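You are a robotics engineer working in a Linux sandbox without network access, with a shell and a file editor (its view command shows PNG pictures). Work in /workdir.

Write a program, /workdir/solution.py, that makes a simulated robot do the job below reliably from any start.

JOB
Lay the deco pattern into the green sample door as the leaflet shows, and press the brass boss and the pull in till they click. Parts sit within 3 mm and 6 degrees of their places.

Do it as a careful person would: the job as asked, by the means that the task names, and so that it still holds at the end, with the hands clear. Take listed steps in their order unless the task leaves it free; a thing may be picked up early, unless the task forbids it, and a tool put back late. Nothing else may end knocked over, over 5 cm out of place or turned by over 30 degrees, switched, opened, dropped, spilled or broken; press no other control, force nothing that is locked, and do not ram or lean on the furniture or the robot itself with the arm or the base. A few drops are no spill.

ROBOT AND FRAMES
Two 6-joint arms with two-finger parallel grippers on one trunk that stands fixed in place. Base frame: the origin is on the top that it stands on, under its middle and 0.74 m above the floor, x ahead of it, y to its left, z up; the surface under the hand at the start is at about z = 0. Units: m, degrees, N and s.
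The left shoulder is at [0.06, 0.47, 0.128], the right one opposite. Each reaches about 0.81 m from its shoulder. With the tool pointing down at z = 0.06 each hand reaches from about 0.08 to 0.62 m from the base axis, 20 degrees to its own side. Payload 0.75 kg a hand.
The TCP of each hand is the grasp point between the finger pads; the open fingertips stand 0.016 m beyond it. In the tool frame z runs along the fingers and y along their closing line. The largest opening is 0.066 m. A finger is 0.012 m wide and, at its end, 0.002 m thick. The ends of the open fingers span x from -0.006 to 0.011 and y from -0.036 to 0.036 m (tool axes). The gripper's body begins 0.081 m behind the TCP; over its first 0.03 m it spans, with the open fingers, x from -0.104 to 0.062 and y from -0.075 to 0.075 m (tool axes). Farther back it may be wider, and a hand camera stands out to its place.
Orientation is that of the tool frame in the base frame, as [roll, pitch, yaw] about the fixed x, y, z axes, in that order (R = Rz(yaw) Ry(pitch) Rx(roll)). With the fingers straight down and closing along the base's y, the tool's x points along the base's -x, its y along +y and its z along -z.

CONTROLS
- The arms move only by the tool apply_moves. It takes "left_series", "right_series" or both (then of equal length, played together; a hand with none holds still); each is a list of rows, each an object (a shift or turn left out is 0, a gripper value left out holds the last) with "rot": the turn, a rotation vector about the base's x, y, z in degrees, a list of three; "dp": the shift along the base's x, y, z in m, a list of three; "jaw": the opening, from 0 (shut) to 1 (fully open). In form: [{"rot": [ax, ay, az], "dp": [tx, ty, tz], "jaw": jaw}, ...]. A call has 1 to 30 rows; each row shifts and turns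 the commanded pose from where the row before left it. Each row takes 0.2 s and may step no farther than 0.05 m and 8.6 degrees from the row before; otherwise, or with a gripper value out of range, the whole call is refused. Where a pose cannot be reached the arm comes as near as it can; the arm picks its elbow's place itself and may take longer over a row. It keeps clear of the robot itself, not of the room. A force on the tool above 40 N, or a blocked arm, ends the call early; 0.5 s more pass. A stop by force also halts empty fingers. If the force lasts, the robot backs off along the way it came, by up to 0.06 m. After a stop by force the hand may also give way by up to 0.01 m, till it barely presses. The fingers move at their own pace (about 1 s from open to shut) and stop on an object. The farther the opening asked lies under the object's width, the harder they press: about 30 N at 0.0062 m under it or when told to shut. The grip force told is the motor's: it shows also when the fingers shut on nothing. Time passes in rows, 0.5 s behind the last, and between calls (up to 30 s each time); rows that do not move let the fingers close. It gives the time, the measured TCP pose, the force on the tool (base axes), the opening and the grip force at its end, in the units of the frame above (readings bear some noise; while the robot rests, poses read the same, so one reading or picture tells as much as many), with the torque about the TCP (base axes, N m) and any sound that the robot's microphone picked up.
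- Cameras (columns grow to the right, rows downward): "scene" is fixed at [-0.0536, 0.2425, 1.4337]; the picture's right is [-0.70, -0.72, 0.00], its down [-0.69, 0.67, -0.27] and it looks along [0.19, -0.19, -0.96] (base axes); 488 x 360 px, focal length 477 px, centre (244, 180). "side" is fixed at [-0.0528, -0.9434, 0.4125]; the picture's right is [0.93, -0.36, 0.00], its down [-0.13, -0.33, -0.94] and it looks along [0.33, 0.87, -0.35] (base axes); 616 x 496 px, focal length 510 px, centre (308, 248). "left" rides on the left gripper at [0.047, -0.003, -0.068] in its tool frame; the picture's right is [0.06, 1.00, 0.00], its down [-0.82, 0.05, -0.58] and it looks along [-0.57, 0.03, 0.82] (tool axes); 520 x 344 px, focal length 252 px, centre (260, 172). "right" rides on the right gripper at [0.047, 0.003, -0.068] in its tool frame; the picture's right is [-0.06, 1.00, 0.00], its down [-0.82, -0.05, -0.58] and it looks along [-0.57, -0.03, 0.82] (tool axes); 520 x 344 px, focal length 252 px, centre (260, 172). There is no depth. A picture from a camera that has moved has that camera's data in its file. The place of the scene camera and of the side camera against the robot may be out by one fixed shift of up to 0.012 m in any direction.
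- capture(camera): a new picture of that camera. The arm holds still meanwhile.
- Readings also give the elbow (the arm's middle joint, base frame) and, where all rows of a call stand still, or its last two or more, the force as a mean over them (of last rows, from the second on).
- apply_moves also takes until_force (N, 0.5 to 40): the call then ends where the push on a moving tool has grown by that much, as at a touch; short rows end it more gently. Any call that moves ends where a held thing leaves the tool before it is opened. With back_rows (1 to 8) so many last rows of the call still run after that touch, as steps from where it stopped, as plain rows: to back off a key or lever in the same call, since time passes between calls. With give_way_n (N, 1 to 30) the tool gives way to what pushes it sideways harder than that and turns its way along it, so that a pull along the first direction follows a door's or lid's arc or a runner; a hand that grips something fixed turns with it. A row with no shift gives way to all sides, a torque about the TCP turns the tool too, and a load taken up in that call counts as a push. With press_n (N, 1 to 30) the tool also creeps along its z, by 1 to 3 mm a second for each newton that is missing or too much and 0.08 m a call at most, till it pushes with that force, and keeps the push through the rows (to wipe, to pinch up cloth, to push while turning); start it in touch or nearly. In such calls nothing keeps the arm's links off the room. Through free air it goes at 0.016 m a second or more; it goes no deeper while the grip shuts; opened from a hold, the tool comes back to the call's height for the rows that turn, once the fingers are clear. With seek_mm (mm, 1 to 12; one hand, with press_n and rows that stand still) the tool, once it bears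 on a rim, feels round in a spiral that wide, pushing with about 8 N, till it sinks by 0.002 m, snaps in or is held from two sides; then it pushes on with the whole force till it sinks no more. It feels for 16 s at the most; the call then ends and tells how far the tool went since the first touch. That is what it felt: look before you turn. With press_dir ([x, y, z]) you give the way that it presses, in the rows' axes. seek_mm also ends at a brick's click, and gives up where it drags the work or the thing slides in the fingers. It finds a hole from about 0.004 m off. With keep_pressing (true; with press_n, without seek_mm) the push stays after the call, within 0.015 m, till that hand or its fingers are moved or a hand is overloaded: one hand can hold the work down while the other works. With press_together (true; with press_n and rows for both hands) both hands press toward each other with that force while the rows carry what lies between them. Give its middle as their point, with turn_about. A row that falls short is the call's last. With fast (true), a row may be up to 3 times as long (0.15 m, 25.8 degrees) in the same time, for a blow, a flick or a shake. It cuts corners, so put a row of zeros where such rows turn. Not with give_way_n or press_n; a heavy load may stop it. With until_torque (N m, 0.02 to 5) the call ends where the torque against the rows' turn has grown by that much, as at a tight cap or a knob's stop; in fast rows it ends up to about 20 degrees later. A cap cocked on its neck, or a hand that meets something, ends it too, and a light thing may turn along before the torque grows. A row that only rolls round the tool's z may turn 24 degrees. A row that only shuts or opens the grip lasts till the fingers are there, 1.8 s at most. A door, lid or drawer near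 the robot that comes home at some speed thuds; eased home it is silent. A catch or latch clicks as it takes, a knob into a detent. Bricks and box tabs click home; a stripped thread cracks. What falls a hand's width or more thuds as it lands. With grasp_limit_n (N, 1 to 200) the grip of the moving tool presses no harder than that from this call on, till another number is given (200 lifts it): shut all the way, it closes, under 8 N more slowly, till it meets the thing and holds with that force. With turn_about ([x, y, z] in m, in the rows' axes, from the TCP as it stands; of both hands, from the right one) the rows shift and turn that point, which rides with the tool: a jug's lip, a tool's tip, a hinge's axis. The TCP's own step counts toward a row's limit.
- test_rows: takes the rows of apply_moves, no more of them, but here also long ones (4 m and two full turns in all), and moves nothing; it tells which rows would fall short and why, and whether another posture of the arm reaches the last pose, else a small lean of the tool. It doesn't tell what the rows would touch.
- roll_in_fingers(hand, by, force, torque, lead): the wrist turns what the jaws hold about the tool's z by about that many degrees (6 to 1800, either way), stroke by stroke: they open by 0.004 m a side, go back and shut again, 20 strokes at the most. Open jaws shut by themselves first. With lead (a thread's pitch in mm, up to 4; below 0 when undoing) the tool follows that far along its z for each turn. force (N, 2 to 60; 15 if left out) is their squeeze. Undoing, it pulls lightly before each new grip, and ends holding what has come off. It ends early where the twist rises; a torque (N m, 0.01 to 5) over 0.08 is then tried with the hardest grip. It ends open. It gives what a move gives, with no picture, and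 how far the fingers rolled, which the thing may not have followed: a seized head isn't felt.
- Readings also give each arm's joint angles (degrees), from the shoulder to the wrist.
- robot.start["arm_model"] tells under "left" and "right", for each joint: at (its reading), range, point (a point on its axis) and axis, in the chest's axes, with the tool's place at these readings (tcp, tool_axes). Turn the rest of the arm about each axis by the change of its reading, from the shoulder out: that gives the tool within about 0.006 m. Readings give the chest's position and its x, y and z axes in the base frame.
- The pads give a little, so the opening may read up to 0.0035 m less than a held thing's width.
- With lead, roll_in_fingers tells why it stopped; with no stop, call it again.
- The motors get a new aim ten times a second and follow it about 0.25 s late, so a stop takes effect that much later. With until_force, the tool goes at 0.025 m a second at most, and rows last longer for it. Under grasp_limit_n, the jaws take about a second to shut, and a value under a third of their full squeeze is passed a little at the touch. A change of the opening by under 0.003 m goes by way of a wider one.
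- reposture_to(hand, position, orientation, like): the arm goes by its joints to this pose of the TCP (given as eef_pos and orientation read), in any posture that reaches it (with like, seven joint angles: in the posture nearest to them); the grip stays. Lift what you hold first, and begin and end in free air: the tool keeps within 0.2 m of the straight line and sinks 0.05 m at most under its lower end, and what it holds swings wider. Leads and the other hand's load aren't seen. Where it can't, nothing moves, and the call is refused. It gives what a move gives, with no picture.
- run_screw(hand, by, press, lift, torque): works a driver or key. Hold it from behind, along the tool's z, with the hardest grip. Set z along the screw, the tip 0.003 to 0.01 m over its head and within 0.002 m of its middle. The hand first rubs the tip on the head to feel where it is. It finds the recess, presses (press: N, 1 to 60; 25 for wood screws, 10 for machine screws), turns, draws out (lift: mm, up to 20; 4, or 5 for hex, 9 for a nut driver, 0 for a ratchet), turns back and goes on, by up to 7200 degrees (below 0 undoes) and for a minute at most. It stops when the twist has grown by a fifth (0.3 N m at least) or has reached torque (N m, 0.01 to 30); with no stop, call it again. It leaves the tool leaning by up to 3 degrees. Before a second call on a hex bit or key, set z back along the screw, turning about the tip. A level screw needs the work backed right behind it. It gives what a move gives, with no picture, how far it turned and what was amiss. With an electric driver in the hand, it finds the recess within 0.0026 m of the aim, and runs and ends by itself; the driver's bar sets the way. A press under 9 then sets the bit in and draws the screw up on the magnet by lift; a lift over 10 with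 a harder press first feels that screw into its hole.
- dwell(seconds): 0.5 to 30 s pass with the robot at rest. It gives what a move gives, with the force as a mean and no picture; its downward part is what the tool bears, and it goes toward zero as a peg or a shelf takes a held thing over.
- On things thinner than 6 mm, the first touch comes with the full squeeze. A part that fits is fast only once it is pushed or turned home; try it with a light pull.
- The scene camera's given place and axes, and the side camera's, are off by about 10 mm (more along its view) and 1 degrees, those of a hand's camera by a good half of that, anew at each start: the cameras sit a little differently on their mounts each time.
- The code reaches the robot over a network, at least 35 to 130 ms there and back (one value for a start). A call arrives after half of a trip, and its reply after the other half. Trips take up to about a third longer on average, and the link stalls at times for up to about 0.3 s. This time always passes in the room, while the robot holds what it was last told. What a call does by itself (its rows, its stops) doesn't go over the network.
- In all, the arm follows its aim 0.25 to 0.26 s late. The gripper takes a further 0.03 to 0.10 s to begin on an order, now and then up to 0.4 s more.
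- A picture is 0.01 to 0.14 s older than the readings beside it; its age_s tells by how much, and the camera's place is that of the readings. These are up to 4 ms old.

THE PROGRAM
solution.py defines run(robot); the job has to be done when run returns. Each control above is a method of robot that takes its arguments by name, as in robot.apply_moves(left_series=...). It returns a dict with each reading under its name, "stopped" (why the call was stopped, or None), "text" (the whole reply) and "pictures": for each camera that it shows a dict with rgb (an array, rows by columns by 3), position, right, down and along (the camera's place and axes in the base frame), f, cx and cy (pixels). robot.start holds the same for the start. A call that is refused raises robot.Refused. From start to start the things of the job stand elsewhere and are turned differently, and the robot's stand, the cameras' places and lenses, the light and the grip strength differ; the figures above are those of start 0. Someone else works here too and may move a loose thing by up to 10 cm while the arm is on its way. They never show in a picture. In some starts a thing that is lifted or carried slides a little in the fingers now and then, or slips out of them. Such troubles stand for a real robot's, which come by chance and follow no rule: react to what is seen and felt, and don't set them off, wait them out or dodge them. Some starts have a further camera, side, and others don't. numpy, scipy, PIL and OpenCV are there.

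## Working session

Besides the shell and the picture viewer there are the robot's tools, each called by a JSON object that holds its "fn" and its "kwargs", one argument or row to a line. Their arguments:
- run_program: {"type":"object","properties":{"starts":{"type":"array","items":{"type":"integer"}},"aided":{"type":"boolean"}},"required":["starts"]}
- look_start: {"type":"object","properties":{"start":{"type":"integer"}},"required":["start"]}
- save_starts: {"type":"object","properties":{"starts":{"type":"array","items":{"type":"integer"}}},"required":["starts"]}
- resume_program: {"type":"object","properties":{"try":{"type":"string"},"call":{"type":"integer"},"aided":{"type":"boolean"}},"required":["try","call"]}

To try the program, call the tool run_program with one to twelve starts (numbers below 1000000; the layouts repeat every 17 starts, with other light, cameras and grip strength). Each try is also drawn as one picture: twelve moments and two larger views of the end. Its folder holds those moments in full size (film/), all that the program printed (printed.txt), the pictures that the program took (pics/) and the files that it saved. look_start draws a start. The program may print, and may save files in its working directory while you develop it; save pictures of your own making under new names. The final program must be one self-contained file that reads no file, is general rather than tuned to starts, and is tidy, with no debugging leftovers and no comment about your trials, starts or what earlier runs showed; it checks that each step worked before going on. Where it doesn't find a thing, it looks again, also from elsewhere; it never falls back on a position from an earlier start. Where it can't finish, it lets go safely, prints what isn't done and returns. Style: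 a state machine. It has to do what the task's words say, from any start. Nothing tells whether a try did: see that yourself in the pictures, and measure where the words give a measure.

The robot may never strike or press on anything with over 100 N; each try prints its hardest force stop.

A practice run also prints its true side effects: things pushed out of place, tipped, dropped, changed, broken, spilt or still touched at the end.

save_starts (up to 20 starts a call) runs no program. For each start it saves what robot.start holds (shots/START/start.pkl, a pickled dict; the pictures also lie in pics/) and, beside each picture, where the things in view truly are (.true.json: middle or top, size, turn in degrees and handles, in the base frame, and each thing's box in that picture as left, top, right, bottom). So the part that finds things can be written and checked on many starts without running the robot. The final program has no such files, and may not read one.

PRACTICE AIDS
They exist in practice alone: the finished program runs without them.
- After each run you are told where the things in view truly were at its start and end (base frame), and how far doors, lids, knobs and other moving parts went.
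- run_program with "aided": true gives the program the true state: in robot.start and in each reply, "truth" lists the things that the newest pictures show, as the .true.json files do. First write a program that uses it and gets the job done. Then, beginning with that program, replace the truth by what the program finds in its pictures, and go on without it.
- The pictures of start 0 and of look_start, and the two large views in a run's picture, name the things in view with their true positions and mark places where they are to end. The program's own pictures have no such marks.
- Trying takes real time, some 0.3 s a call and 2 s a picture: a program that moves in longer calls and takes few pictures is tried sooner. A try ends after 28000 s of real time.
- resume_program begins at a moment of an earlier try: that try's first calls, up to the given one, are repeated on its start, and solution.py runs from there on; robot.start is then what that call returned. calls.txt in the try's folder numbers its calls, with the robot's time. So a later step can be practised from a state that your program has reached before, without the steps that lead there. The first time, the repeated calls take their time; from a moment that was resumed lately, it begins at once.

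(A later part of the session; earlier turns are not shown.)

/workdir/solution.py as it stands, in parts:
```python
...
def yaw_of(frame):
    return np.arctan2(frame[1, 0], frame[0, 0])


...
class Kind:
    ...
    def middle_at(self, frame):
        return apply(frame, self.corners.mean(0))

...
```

```bash
cd /workdir; ls runs/019_start1008 runs/019_start1008/film; md5sum solution.py; python - <<'E'
import solution as s, numpy as np
for p in s.POCKETS: print(p.name, (p.kind.middle_at(p.seat)*1000).round(1), round(s.yaw_of(p.seat)/s.DEG,1))
E
```

```text
runs/019_start1008:
calls.txt
film
film.png
pics
printed.txt
solution.py

runs/019_start1008/film:
00_0s.png
01_35s.png
02_61s.png
03_103s.png
04_146s.png
05_207s.png
06_290s.png
07_362s.png
08_505s.png
09_697s.png
10_774s.png
11_885s.png
4a038f1e17ba8c493cf46d0dcdac64a8  solution.py
round brass boss (middle) [-0.  -0.  30.2] 0.0
gold half ring (left) [ 0.  30.3 25.3] 0.0
gold half ring (right) [  0.  -30.3  25.3] -180.0
long teal arc (far) [75.2 -0.  25.3] -90.0
long teal arc (near) [-75.2   0.   25.3] 90.0
long cream arc (left) [ 0.  75.2 25.3] 0.0
long cream arc (right) [  0.  -75.2  25.3] -180.0
short green arc (far left) [ 81.8 126.8  25.3] 135.0
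short green arc (far right) [  81.8 -126.8   25.3] 45.0
short green arc (near left) [-81.8 126.8  25.3] -135.0
short green arc (near right) [ -81.8 -126.8   25.3] -45.0
orange diamond (left) [  0.  135.   25.3] 0.0
orange diamond (right) [   0.  -135.    25.3] 0.0
brass tab pull (far edge) [113.4 -52.   30.7] 90.0
```

View /workdir/runs/019_start1011/film.png

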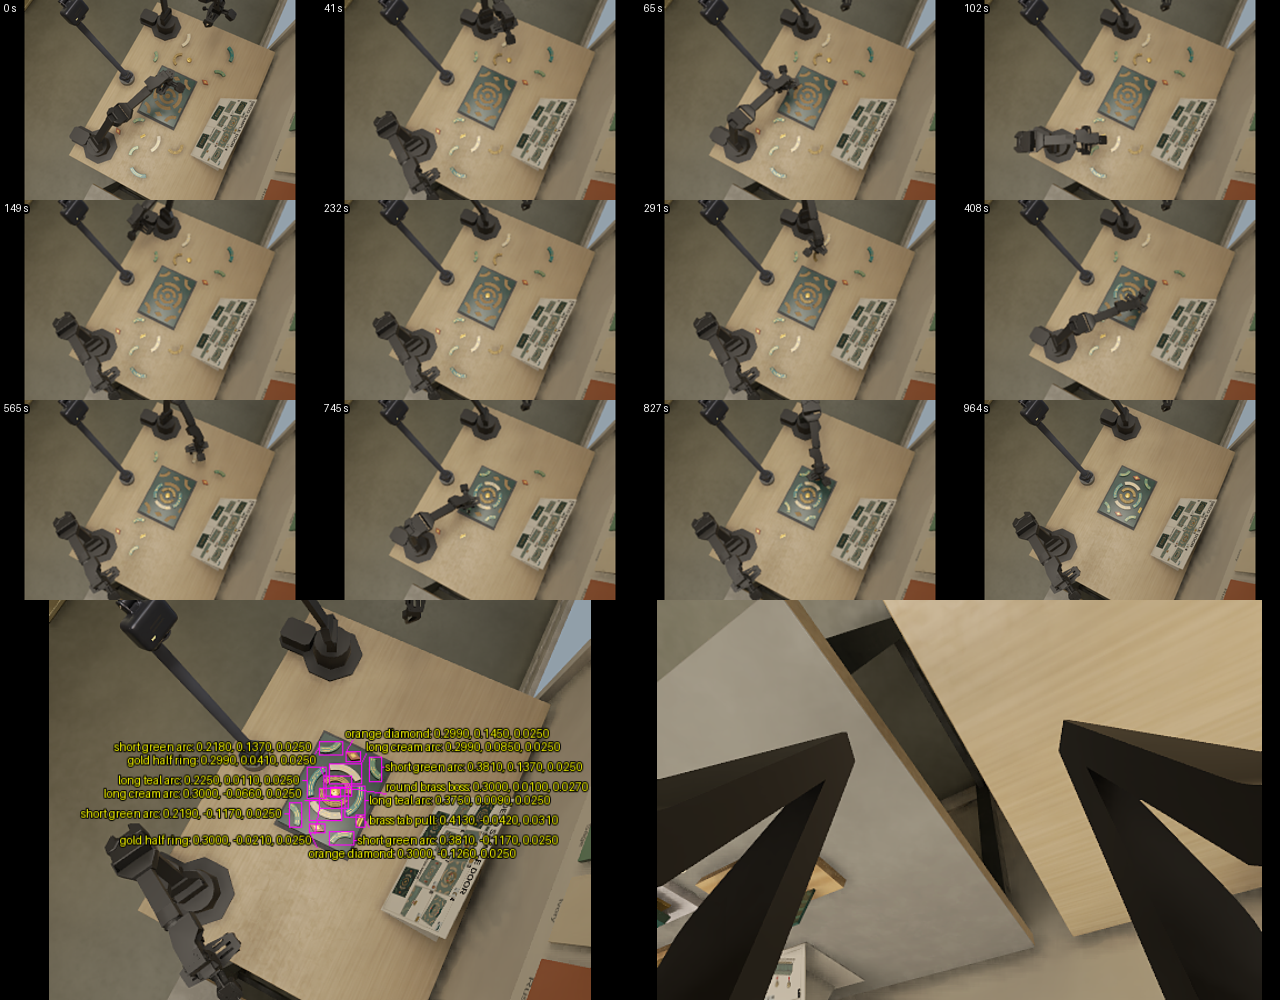

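{"fn": "run_program", "kwargs": {
  "starts": [1012,1013,1014,1015,1016],
  "aided": false
}}

```text
start 1012: the program ran to its end; ended at 823 s after 574 calls; force stops 0; side effects: none; picture: runs/020_start1012/film.png
truly, at the start (base frame, m): gold half ring middle [0.13, 0.177, 0.009], turned 144.0 degrees; gold half ring middle [0.285, -0.361, 0.009], turned 66.0 degrees; long teal arc middle [0.232, -0.583, 0.009], turned -59.0 degrees; long teal arc middle [0.376, 0.424, 0.009], turned -44.0 degrees; long cream arc middle [0.321, 0.238, 0.009], turned -93.0 degrees; long cream arc middle [0.093, -0.313, 0.009], turned 54.0 degrees; short green arc middle [0.5, -0.051, 0.009], turned -108.0 degrees; short green arc middle [0.612, 0.297, 0.009], turned -123.0 degrees; short green arc middle [0.542, -0.154, 0.009], turned 81.0 degrees; short green arc middle [0.441, -0.525, 0.009], turned 134.0 degrees; orange diamond middle [0.154, 0.291, 0.009], turned 8.0 degrees; orange diamond middle [0.483, -0.373, 0.009], turned 11.0 degrees; round brass boss middle [0.511, 0.225, 0.011], turned -108.0 degrees; brass tab pull middle [0.517, -0.307, 0.015], turned 168.0 degrees; sample door middle [0.3, -0.09, 0.012], turned -90.0 degrees; leaflet middle [0.685, -0.105, 0.133], turned -87.0 degrees
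truly, at the end (base frame, m): gold half ring middle [0.3, -0.059, 0.025], turned 1.0 degrees; gold half ring middle [0.3, -0.121, 0.025], turned -179.0 degrees; long teal arc middle [0.375, -0.091, 0.025], turned -90.0 degrees; long teal arc middle [0.225, -0.089, 0.025], turned 90.0 degrees; long cream arc middle [0.299, -0.015, 0.025], turned 0.0 degrees; long cream arc middle [0.3, -0.166, 0.025], turned 180.0 degrees; short green arc middle [0.218, 0.037, 0.025], turned -135.0 degrees; short green arc middle [0.382, 0.036, 0.025], turned 135.0 degrees; short green arc middle [0.381, -0.217, 0.025], turned 45.0 degrees; short green arc middle [0.218, -0.217, 0.025], turned -45.0 degrees; orange diamond middle [0.299, 0.045, 0.025], turned 90.0 degrees; orange diamond middle [0.3, -0.226, 0.025], turned 90.0 degrees; round brass boss middle [0.3, -0.09, 0.027], turned -137.0 degrees; brass tab pull middle [0.413, -0.142, 0.031], turned -90.0 degrees
The round brass boss (middle) is in.
The gold half ring (right) is in.
The gold half ring (left) is in.
The long teal arc (far) is in.
The long teal arc (near) is in.
The long cream arc (left) is in.
The long cream arc (right) is in.
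The short green arc (near right) is in.
The short green arc (far right) is in.
The short green arc (near left) is in.
The short green arc (far left) is in.
The orange diamond (right) is in.
The orange diamond (left) is in.
The brass tab pull (far edge) is in.
The short green arc (far right) is in.
The pattern is complete.

start 1013: the program ran to its end; ended at 814 s after 581 calls; force stops 0; side effects: none; picture: runs/020_start1013/film.png
truly, at the start (base frame, m): gold half ring middle [0.035, 0.235, 0.009], turned -14.0 degrees; gold half ring middle [0.402, -0.389, 0.009], turned 176.0 degrees; long teal arc middle [0.103, -0.209, 0.009], turned -166.0 degrees; long teal arc middle [0.285, 0.36, 0.009], turned -28.0 degrees; long cream arc middle [0.505, 0.084, 0.009], turned 33.0 degrees; long cream arc middle [0.277, -0.24, 0.009], turned -37.0 degrees; short green arc middle [0.327, 0.597, 0.009], turned 177.0 degrees; short green arc middle [0.52, 0.258, 0.009], turned -115.0 degrees; short green arc middle [0.105, -0.073, 0.009], turned -113.0 degrees; short green arc middle [0.24, -0.359, 0.009], turned 157.0 degrees; orange diamond middle [0.296, 0.48, 0.009], turned 178.0 degrees; orange diamond middle [0.513, -0.182, 0.009], turned -92.0 degrees; round brass boss middle [0.501, 0.444, 0.011], turned -30.0 degrees; brass tab pull middle [0.542, -0.018, 0.015], turned 79.0 degrees; right-hand model door middle [0.374, -0.89, 0.042], turned -90.0 degrees
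truly, at the end (base frame, m): gold half ring middle [0.299, 0.091, 0.025], turned 1.0 degrees; gold half ring middle [0.3, 0.03, 0.025], turned 179.0 degrees; long teal arc middle [0.225, 0.059, 0.025], turned 90.0 degrees; long teal arc middle [0.374, 0.06, 0.025], turned -90.0 degrees; long cream arc middle [0.299, 0.136, 0.025], turned 0.0 degrees; long cream arc middle [0.299, -0.015, 0.025], turned 180.0 degrees; short green arc middle [0.381, 0.187, 0.025], turned 135.0 degrees; short green arc middle [0.219, 0.187, 0.025], turned -135.0 degrees; short green arc middle [0.218, -0.067, 0.025], turned -45.0 degrees; short green arc middle [0.381, -0.067, 0.025], turned 46.0 degrees; orange diamond middle [0.299, 0.195, 0.025], turned 90.0 degrees; orange diamond middle [0.3, -0.076, 0.025], turned -90.0 degrees; round brass boss middle [0.3, 0.06, 0.027], turned -92.0 degrees; brass tab pull middle [0.414, 0.008, 0.031], turned 90.0 degrees; right-hand model door middle [0.374, -0.89, 0.042], turned -90.0 degrees
The round brass boss (middle) is in.
The gold half ring (left) is in.
The gold half ring (right) is in.
The long teal arc (far) is in.
The long teal arc (near) is in.
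The long cream arc (right) is in.
The long cream arc (left) is in.
The short green arc (near right) is in.
The short green arc (far left) is in.
The short green arc (near left) is in.
The short green arc (far right) is in.
The orange diamond (right) is in.
The orange diamond (left) is in.
The brass tab pull (far edge) is in.
The short green arc (far left) is in.
The pattern is complete.

start 1014: the program ran to its end; ended at 827 s after 579 calls; force stops 0; side effects: none; picture: runs/020_start1014/film.png
truly, at the start (base frame, m): gold half ring middle [0.12, 0.339, 0.009], turned -176.0 degrees; gold half ring middle [0.256, -0.418, 0.009], turned -80.0 degrees; long teal arc middle [0.186, -0.238, 0.009], turned -134.0 degrees; long teal arc middle [0.438, 0.367, 0.009], turned -179.0 degrees; long cream arc middle [0.468, 0.239, 0.009], turned 107.0 degrees; long cream arc middle [0.479, -0.143, 0.009], turned 126.0 degrees; short green arc middle [0.466, 0.072, 0.009], turned 83.0 degrees; short green arc middle [0.175, 0.576, 0.009], turned -69.0 degrees; short green arc middle [0.509, -0.304, 0.009], turned -50.0 degrees; short green arc middle [0.065, -0.31, 0.009], turned -4.0 degrees; orange diamond middle [0.347, 0.459, 0.009], turned -112.0 degrees; orange diamond middle [0.311, -0.21, 0.009], turned -24.0 degrees; round brass boss middle [0.252, 0.313, 0.011], turned -91.0 degrees; brass tab pull middle [0.072, -0.161, 0.015], turned 143.0 degrees; sample door middle [0.25, 0.06, 0.012], turned -90.0 degrees; leaflet middle [0.651, -0.005, 0.133], turned -93.0 degrees
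truly, at the end (base frame, m): gold half ring middle [0.249, 0.091, 0.025], turned 0.0 degrees; gold half ring middle [0.249, 0.029, 0.025], turned 179.0 degrees; long teal arc middle [0.325, 0.059, 0.025], turned -90.0 degrees; long teal arc middle [0.175, 0.06, 0.025], turned 91.0 degrees; long cream arc middle [0.25, 0.135, 0.025], turned 0.0 degrees; long cream arc middle [0.25, -0.015, 0.025], turned -180.0 degrees; short green arc middle [0.168, 0.187, 0.025], turned -134.0 degrees; short green arc middle [0.331, 0.187, 0.025], turned 135.0 degrees; short green arc middle [0.331, -0.067, 0.025], turned 46.0 degrees; short green arc middle [0.169, -0.067, 0.025], turned -45.0 degrees; orange diamond middle [0.249, 0.195, 0.025], turned -90.0 degrees; orange diamond middle [0.25, -0.076, 0.025], turned -90.0 degrees; round brass boss middle [0.25, 0.06, 0.027], turned -121.0 degrees; brass tab pull middle [0.363, 0.008, 0.031], turned 89.0 degrees; right-hand model door middle [0.324, -0.89, 0.042], turned -90.0 degrees
The round brass boss (middle) is in.
The gold half ring (right) is in.
The gold half ring (left) is in.
The long teal arc (near) is in.
The long teal arc (far) is in.
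The long cream arc (right) is in.
The long cream arc (left) is in.
Looking for the short green arc.
The short green arc (far right) is in.
The short green arc (near left) is in.
The short green arc (near right) is in.
The short green arc (far left) is in.
The orange diamond (right) is in.
The orange diamond (left) is in.
The brass tab pull (far edge) is in.
The short green arc (far left) is in.
The gold half ring (right) is in.
The pattern is complete.

start 1015: the program ran to its end; ended at 824 s after 582 calls; force stops 0; side effects: none; picture: runs/020_start1015/film.png
truly, at the start (base frame, m): gold half ring middle [0.475, 0.29, 0.009], turned -11.0 degrees; gold half ring middle [0.227, -0.458, 0.009], turned 5.0 degrees; long teal arc middle [0.162, -0.229, 0.009], turned 141.0 degrees; long teal arc middle [0.33, 0.369, 0.009], turned 103.0 degrees; long cream arc middle [0.065, 0.213, 0.009], turned -83.0 degrees; long cream arc middle [0.475, -0.23, 0.009], turned -78.0 degrees; short green arc middle [0.5, 0.03, 0.009], turned -3.0 degrees; short green arc middle [0.155, 0.307, 0.009], turned 171.0 degrees; short green arc middle [0.376, -0.226, 0.009], turned 13.0 degrees; short green arc middle [0.253, -0.367, 0.009], turned -63.0 degrees; orange diamond middle [0.611, 0.299, 0.009], turned 76.0 degrees; orange diamond middle [0.403, -0.32, 0.009], turned 90.0 degrees; round brass boss middle [0.279, 0.234, 0.011], turned 6.0 degrees; brass tab pull middle [0.513, -0.063, 0.015], turned 77.0 degrees; sample door middle [0.3, 0.01, 0.012], turned -90.0 degrees; leaflet middle [0.682, -0.033, 0.133], turned -92.0 degrees
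truly, at the end (base frame, m): gold half ring middle [0.299, 0.041, 0.025], turned 0.0 degrees; gold half ring middle [0.3, -0.021, 0.025], turned -179.0 degrees; long teal arc middle [0.375, 0.01, 0.025], turned -90.0 degrees; long teal arc middle [0.225, 0.01, 0.025], turned 90.0 degrees; long cream arc middle [0.299, 0.086, 0.025], turned 0.0 degrees; long cream arc middle [0.3, -0.066, 0.025], turned 180.0 degrees; short green arc middle [0.218, 0.137, 0.025], turned -135.0 degrees; short green arc middle [0.381, 0.137, 0.025], turned 135.0 degrees; short green arc middle [0.381, -0.117, 0.025], turned 46.0 degrees; short green arc middle [0.218, -0.117, 0.025], turned -45.0 degrees; orange diamond middle [0.3, 0.146, 0.025], turned 90.0 degrees; orange diamond middle [0.3, -0.126, 0.025], turned 90.0 degrees; round brass boss middle [0.3, 0.01, 0.027], turned -54.0 degrees; brass tab pull middle [0.413, -0.042, 0.031], turned 90.0 degrees
The round brass boss (middle) is in.
The gold half ring (left) is in.
The gold half ring (right) is in.
The long teal arc (near) is in.
The long teal arc (far) is in.
The long cream arc (left) is in.
The long cream arc (right) is in.
The short green arc (far right) is in.
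The short green arc (far left) is in.
The short green arc (near right) isn't in yet.
The short green arc (near right) is in.
The short green arc (near left) is in.
The orange diamond (right) is in.
The orange diamond (left) is in.
The brass tab pull (far edge) is in.
The short green arc (far left) is in.
The short green arc (far right) is in.
The pattern is complete.

start 1016: the program ran to its end; ended at 886 s after 602 calls; force stops 0; side effects: none; picture: runs/020_start1016/film.png
truly, at the start (base frame, m): gold half ring middle [0.254, 0.273, 0.009], turned -81.0 degrees; gold half ring middle [0.422, -0.317, 0.009], turned -85.0 degrees; long teal arc middle [0.072, -0.265, 0.009], turned 135.0 degrees; long teal arc middle [0.44, 0.311, 0.009], turned 90.0 degrees; long cream arc middle [0.607, 0.291, 0.009], turned 123.0 degrees; long cream arc middle [0.525, -0.324, 0.009], turned 142.0 degrees; short green arc middle [0.496, 0.15, 0.009], turned 69.0 degrees; short green arc middle [0.02, 0.126, 0.009], turned -172.0 degrees; short green arc middle [0.508, -0.027, 0.009], turned -171.0 degrees; short green arc middle [0.24, -0.327, 0.009], turned -25.0 degrees; orange diamond middle [0.349, 0.325, 0.009], turned -17.0 degrees; orange diamond middle [0.227, -0.408, 0.009], turned 124.0 degrees; round brass boss middle [0.258, 0.373, 0.011], turned 44.0 degrees; brass tab pull middle [0.33, -0.52, 0.015], turned -66.0 degrees; sample door middle [0.3, 0.01, 0.012], turned -90.0 degrees; leaflet middle [0.698, -0.04, 0.133], turned -95.0 degrees
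truly, at the end (base frame, m): gold half ring middle [0.3, 0.041, 0.025], turned 1.0 degrees; gold half ring middle [0.3, -0.021, 0.025], turned -180.0 degrees; long teal arc middle [0.225, 0.009, 0.025], turned 91.0 degrees; long teal arc middle [0.375, 0.01, 0.025], turned -90.0 degrees; long cream arc middle [0.299, 0.085, 0.025], turned 1.0 degrees; long cream arc middle [0.3, -0.066, 0.025], turned 180.0 degrees; short green arc middle [0.381, 0.137, 0.025], turned 135.0 degrees; short green arc middle [0.218, 0.137, 0.025], turned -135.0 degrees; short green arc middle [0.218, -0.117, 0.025], turned -45.0 degrees; short green arc middle [0.381, -0.117, 0.025], turned 46.0 degrees; orange diamond middle [0.299, 0.145, 0.025], turned -90.0 degrees; orange diamond middle [0.299, -0.125, 0.025], turned 90.0 degrees; round brass boss middle [0.3, 0.01, 0.027], turned 46.0 degrees; brass tab pull middle [0.413, -0.042, 0.031], turned 90.0 degrees
The round brass boss (middle) is in.
The gold half ring (left) is in.
The gold half ring (right) is in.
The long teal arc (near) is in.
The long teal arc (far) is in.
The long cream arc (right) is in.
Trouble: stopped in row 11 (left hand): the held thing left the tool; the commanded pose is now the measured one
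The long cream arc has slipped out.
Looking for the long cream arc.
The long cream arc (left) is in.
The short green arc (far left) is in.
The short green arc (far right) is in.
The short green arc (near left) is in.
The short green arc (near right) is in.
The orange diamond (left) is in.
The orange diamond (right) is in.
The brass tab pull (far edge) is in.
The short green arc (far right) is in.
The short green arc (far left) is in.
The long cream arc (left) is in.
The pattern is complete.
```

```bash
cd /workdir; md5sum solution.py lib.py runs/019_start1000/solution.py runs/020_start1016/solution.py; for f in runs/019_*/printed.txt runs/020_*/printed.txt; do echo "$(dirname $f | cut -d/ -f2) complete=$(grep -c 'pattern is complete' $f) slips=$(grep -c 'slipped out' $f) troubles=$(grep -c '^Trouble' $f) looks=$(grep -c '^Looking' $f) reseat=$(grep -c "isn't in yet" $f)"; done
```

```text
4a038f1e17ba8c493cf46d0dcdac64a8  solution.py
4a038f1e17ba8c493cf46d0dcdac64a8  lib.py
4a038f1e17ba8c493cf46d0dcdac64a8  runs/019_start1000/solution.py
4a038f1e17ba8c493cf46d0dcdac64a8  runs/020_start1016/solution.py
019_start1000 complete=1 slips=0 troubles=0 looks=0 reseat=0
019_start1001 complete=1 slips=1 troubles=1 looks=1 reseat=0
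019_start1002 complete=1 slips=0 troubles=0 looks=0 reseat=0
019_start1003 complete=1 slips=1 troubles=1 looks=1 reseat=0
019_start1004 complete=1 slips=0 troubles=0 looks=1 reseat=0
019_start1005 complete=1 slips=0 troubles=0 looks=0 reseat=0
019_start1006 complete=1 slips=0 troubles=0 looks=0 reseat=0
019_start1007 complete=1 slips=0 troubles=0 looks=0 reseat=0
019_start1008 complete=1 slips=0 troubles=0 looks=0 reseat=1
019_start1009 complete=1 slips=0 troubles=0 looks=1 reseat=0
019_start1010 complete=1 slips=1 troubles=1 looks=2 reseat=0
019_start1011 complete=1 slips=1 troubles=1 looks=2 reseat=1
020_start1012 complete=1 slips=0 troubles=0 looks=0 reseat=0
020_start1013 complete=1 slips=0 troubles=0 looks=0 reseat=0
020_start1014 complete=1 slips=0 troubles=0 looks=1 reseat=0
020_start1015 complete=1 slips=0 troubles=0 looks=0 reseat=1
020_start1016 complete=1 slips=1 troubles=1 looks=1 reseat=0
```

View /workdir/runs/020_start1016/film.png

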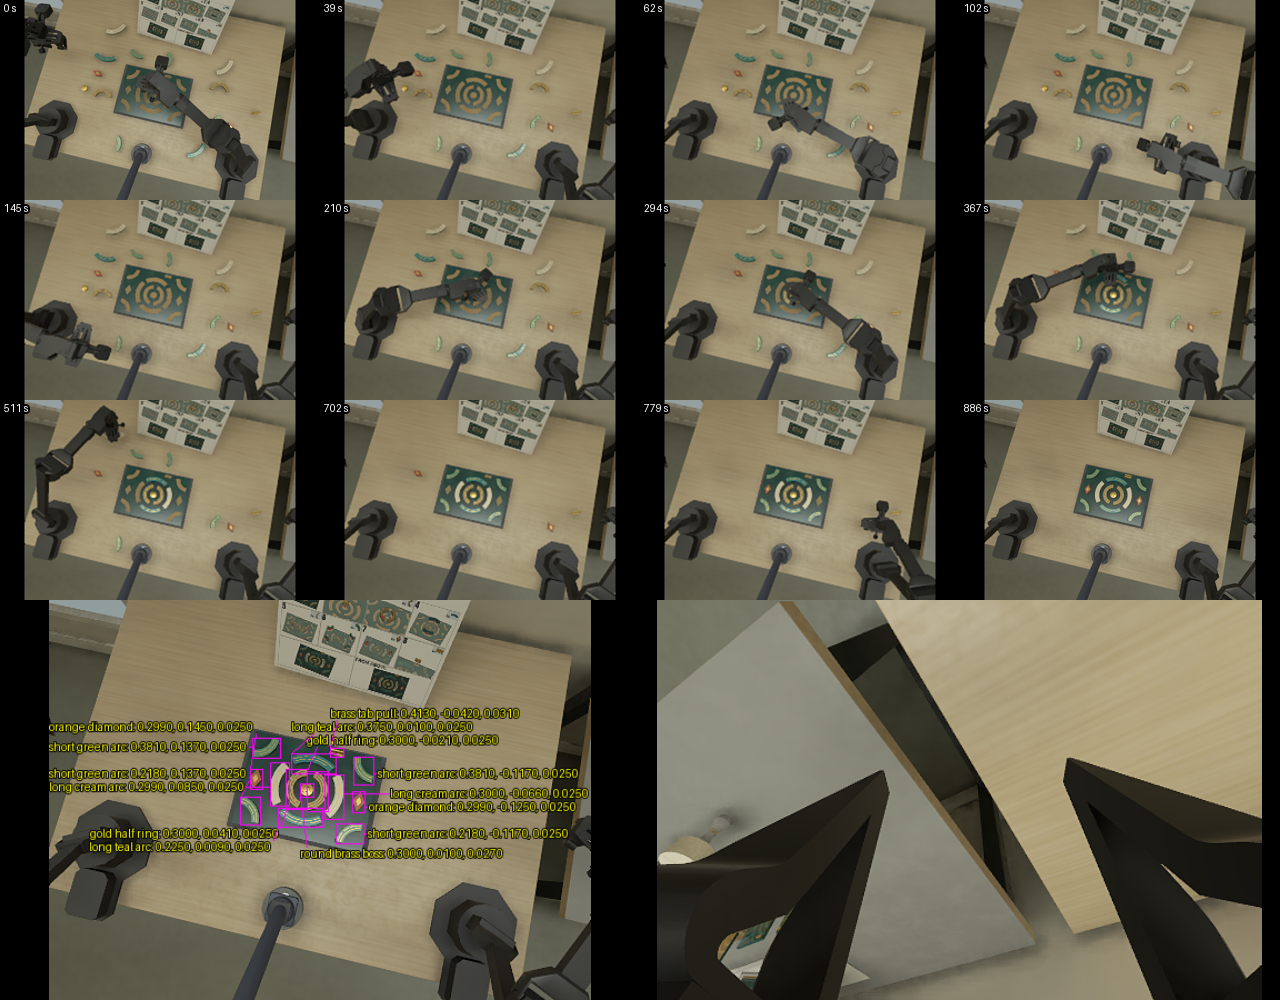

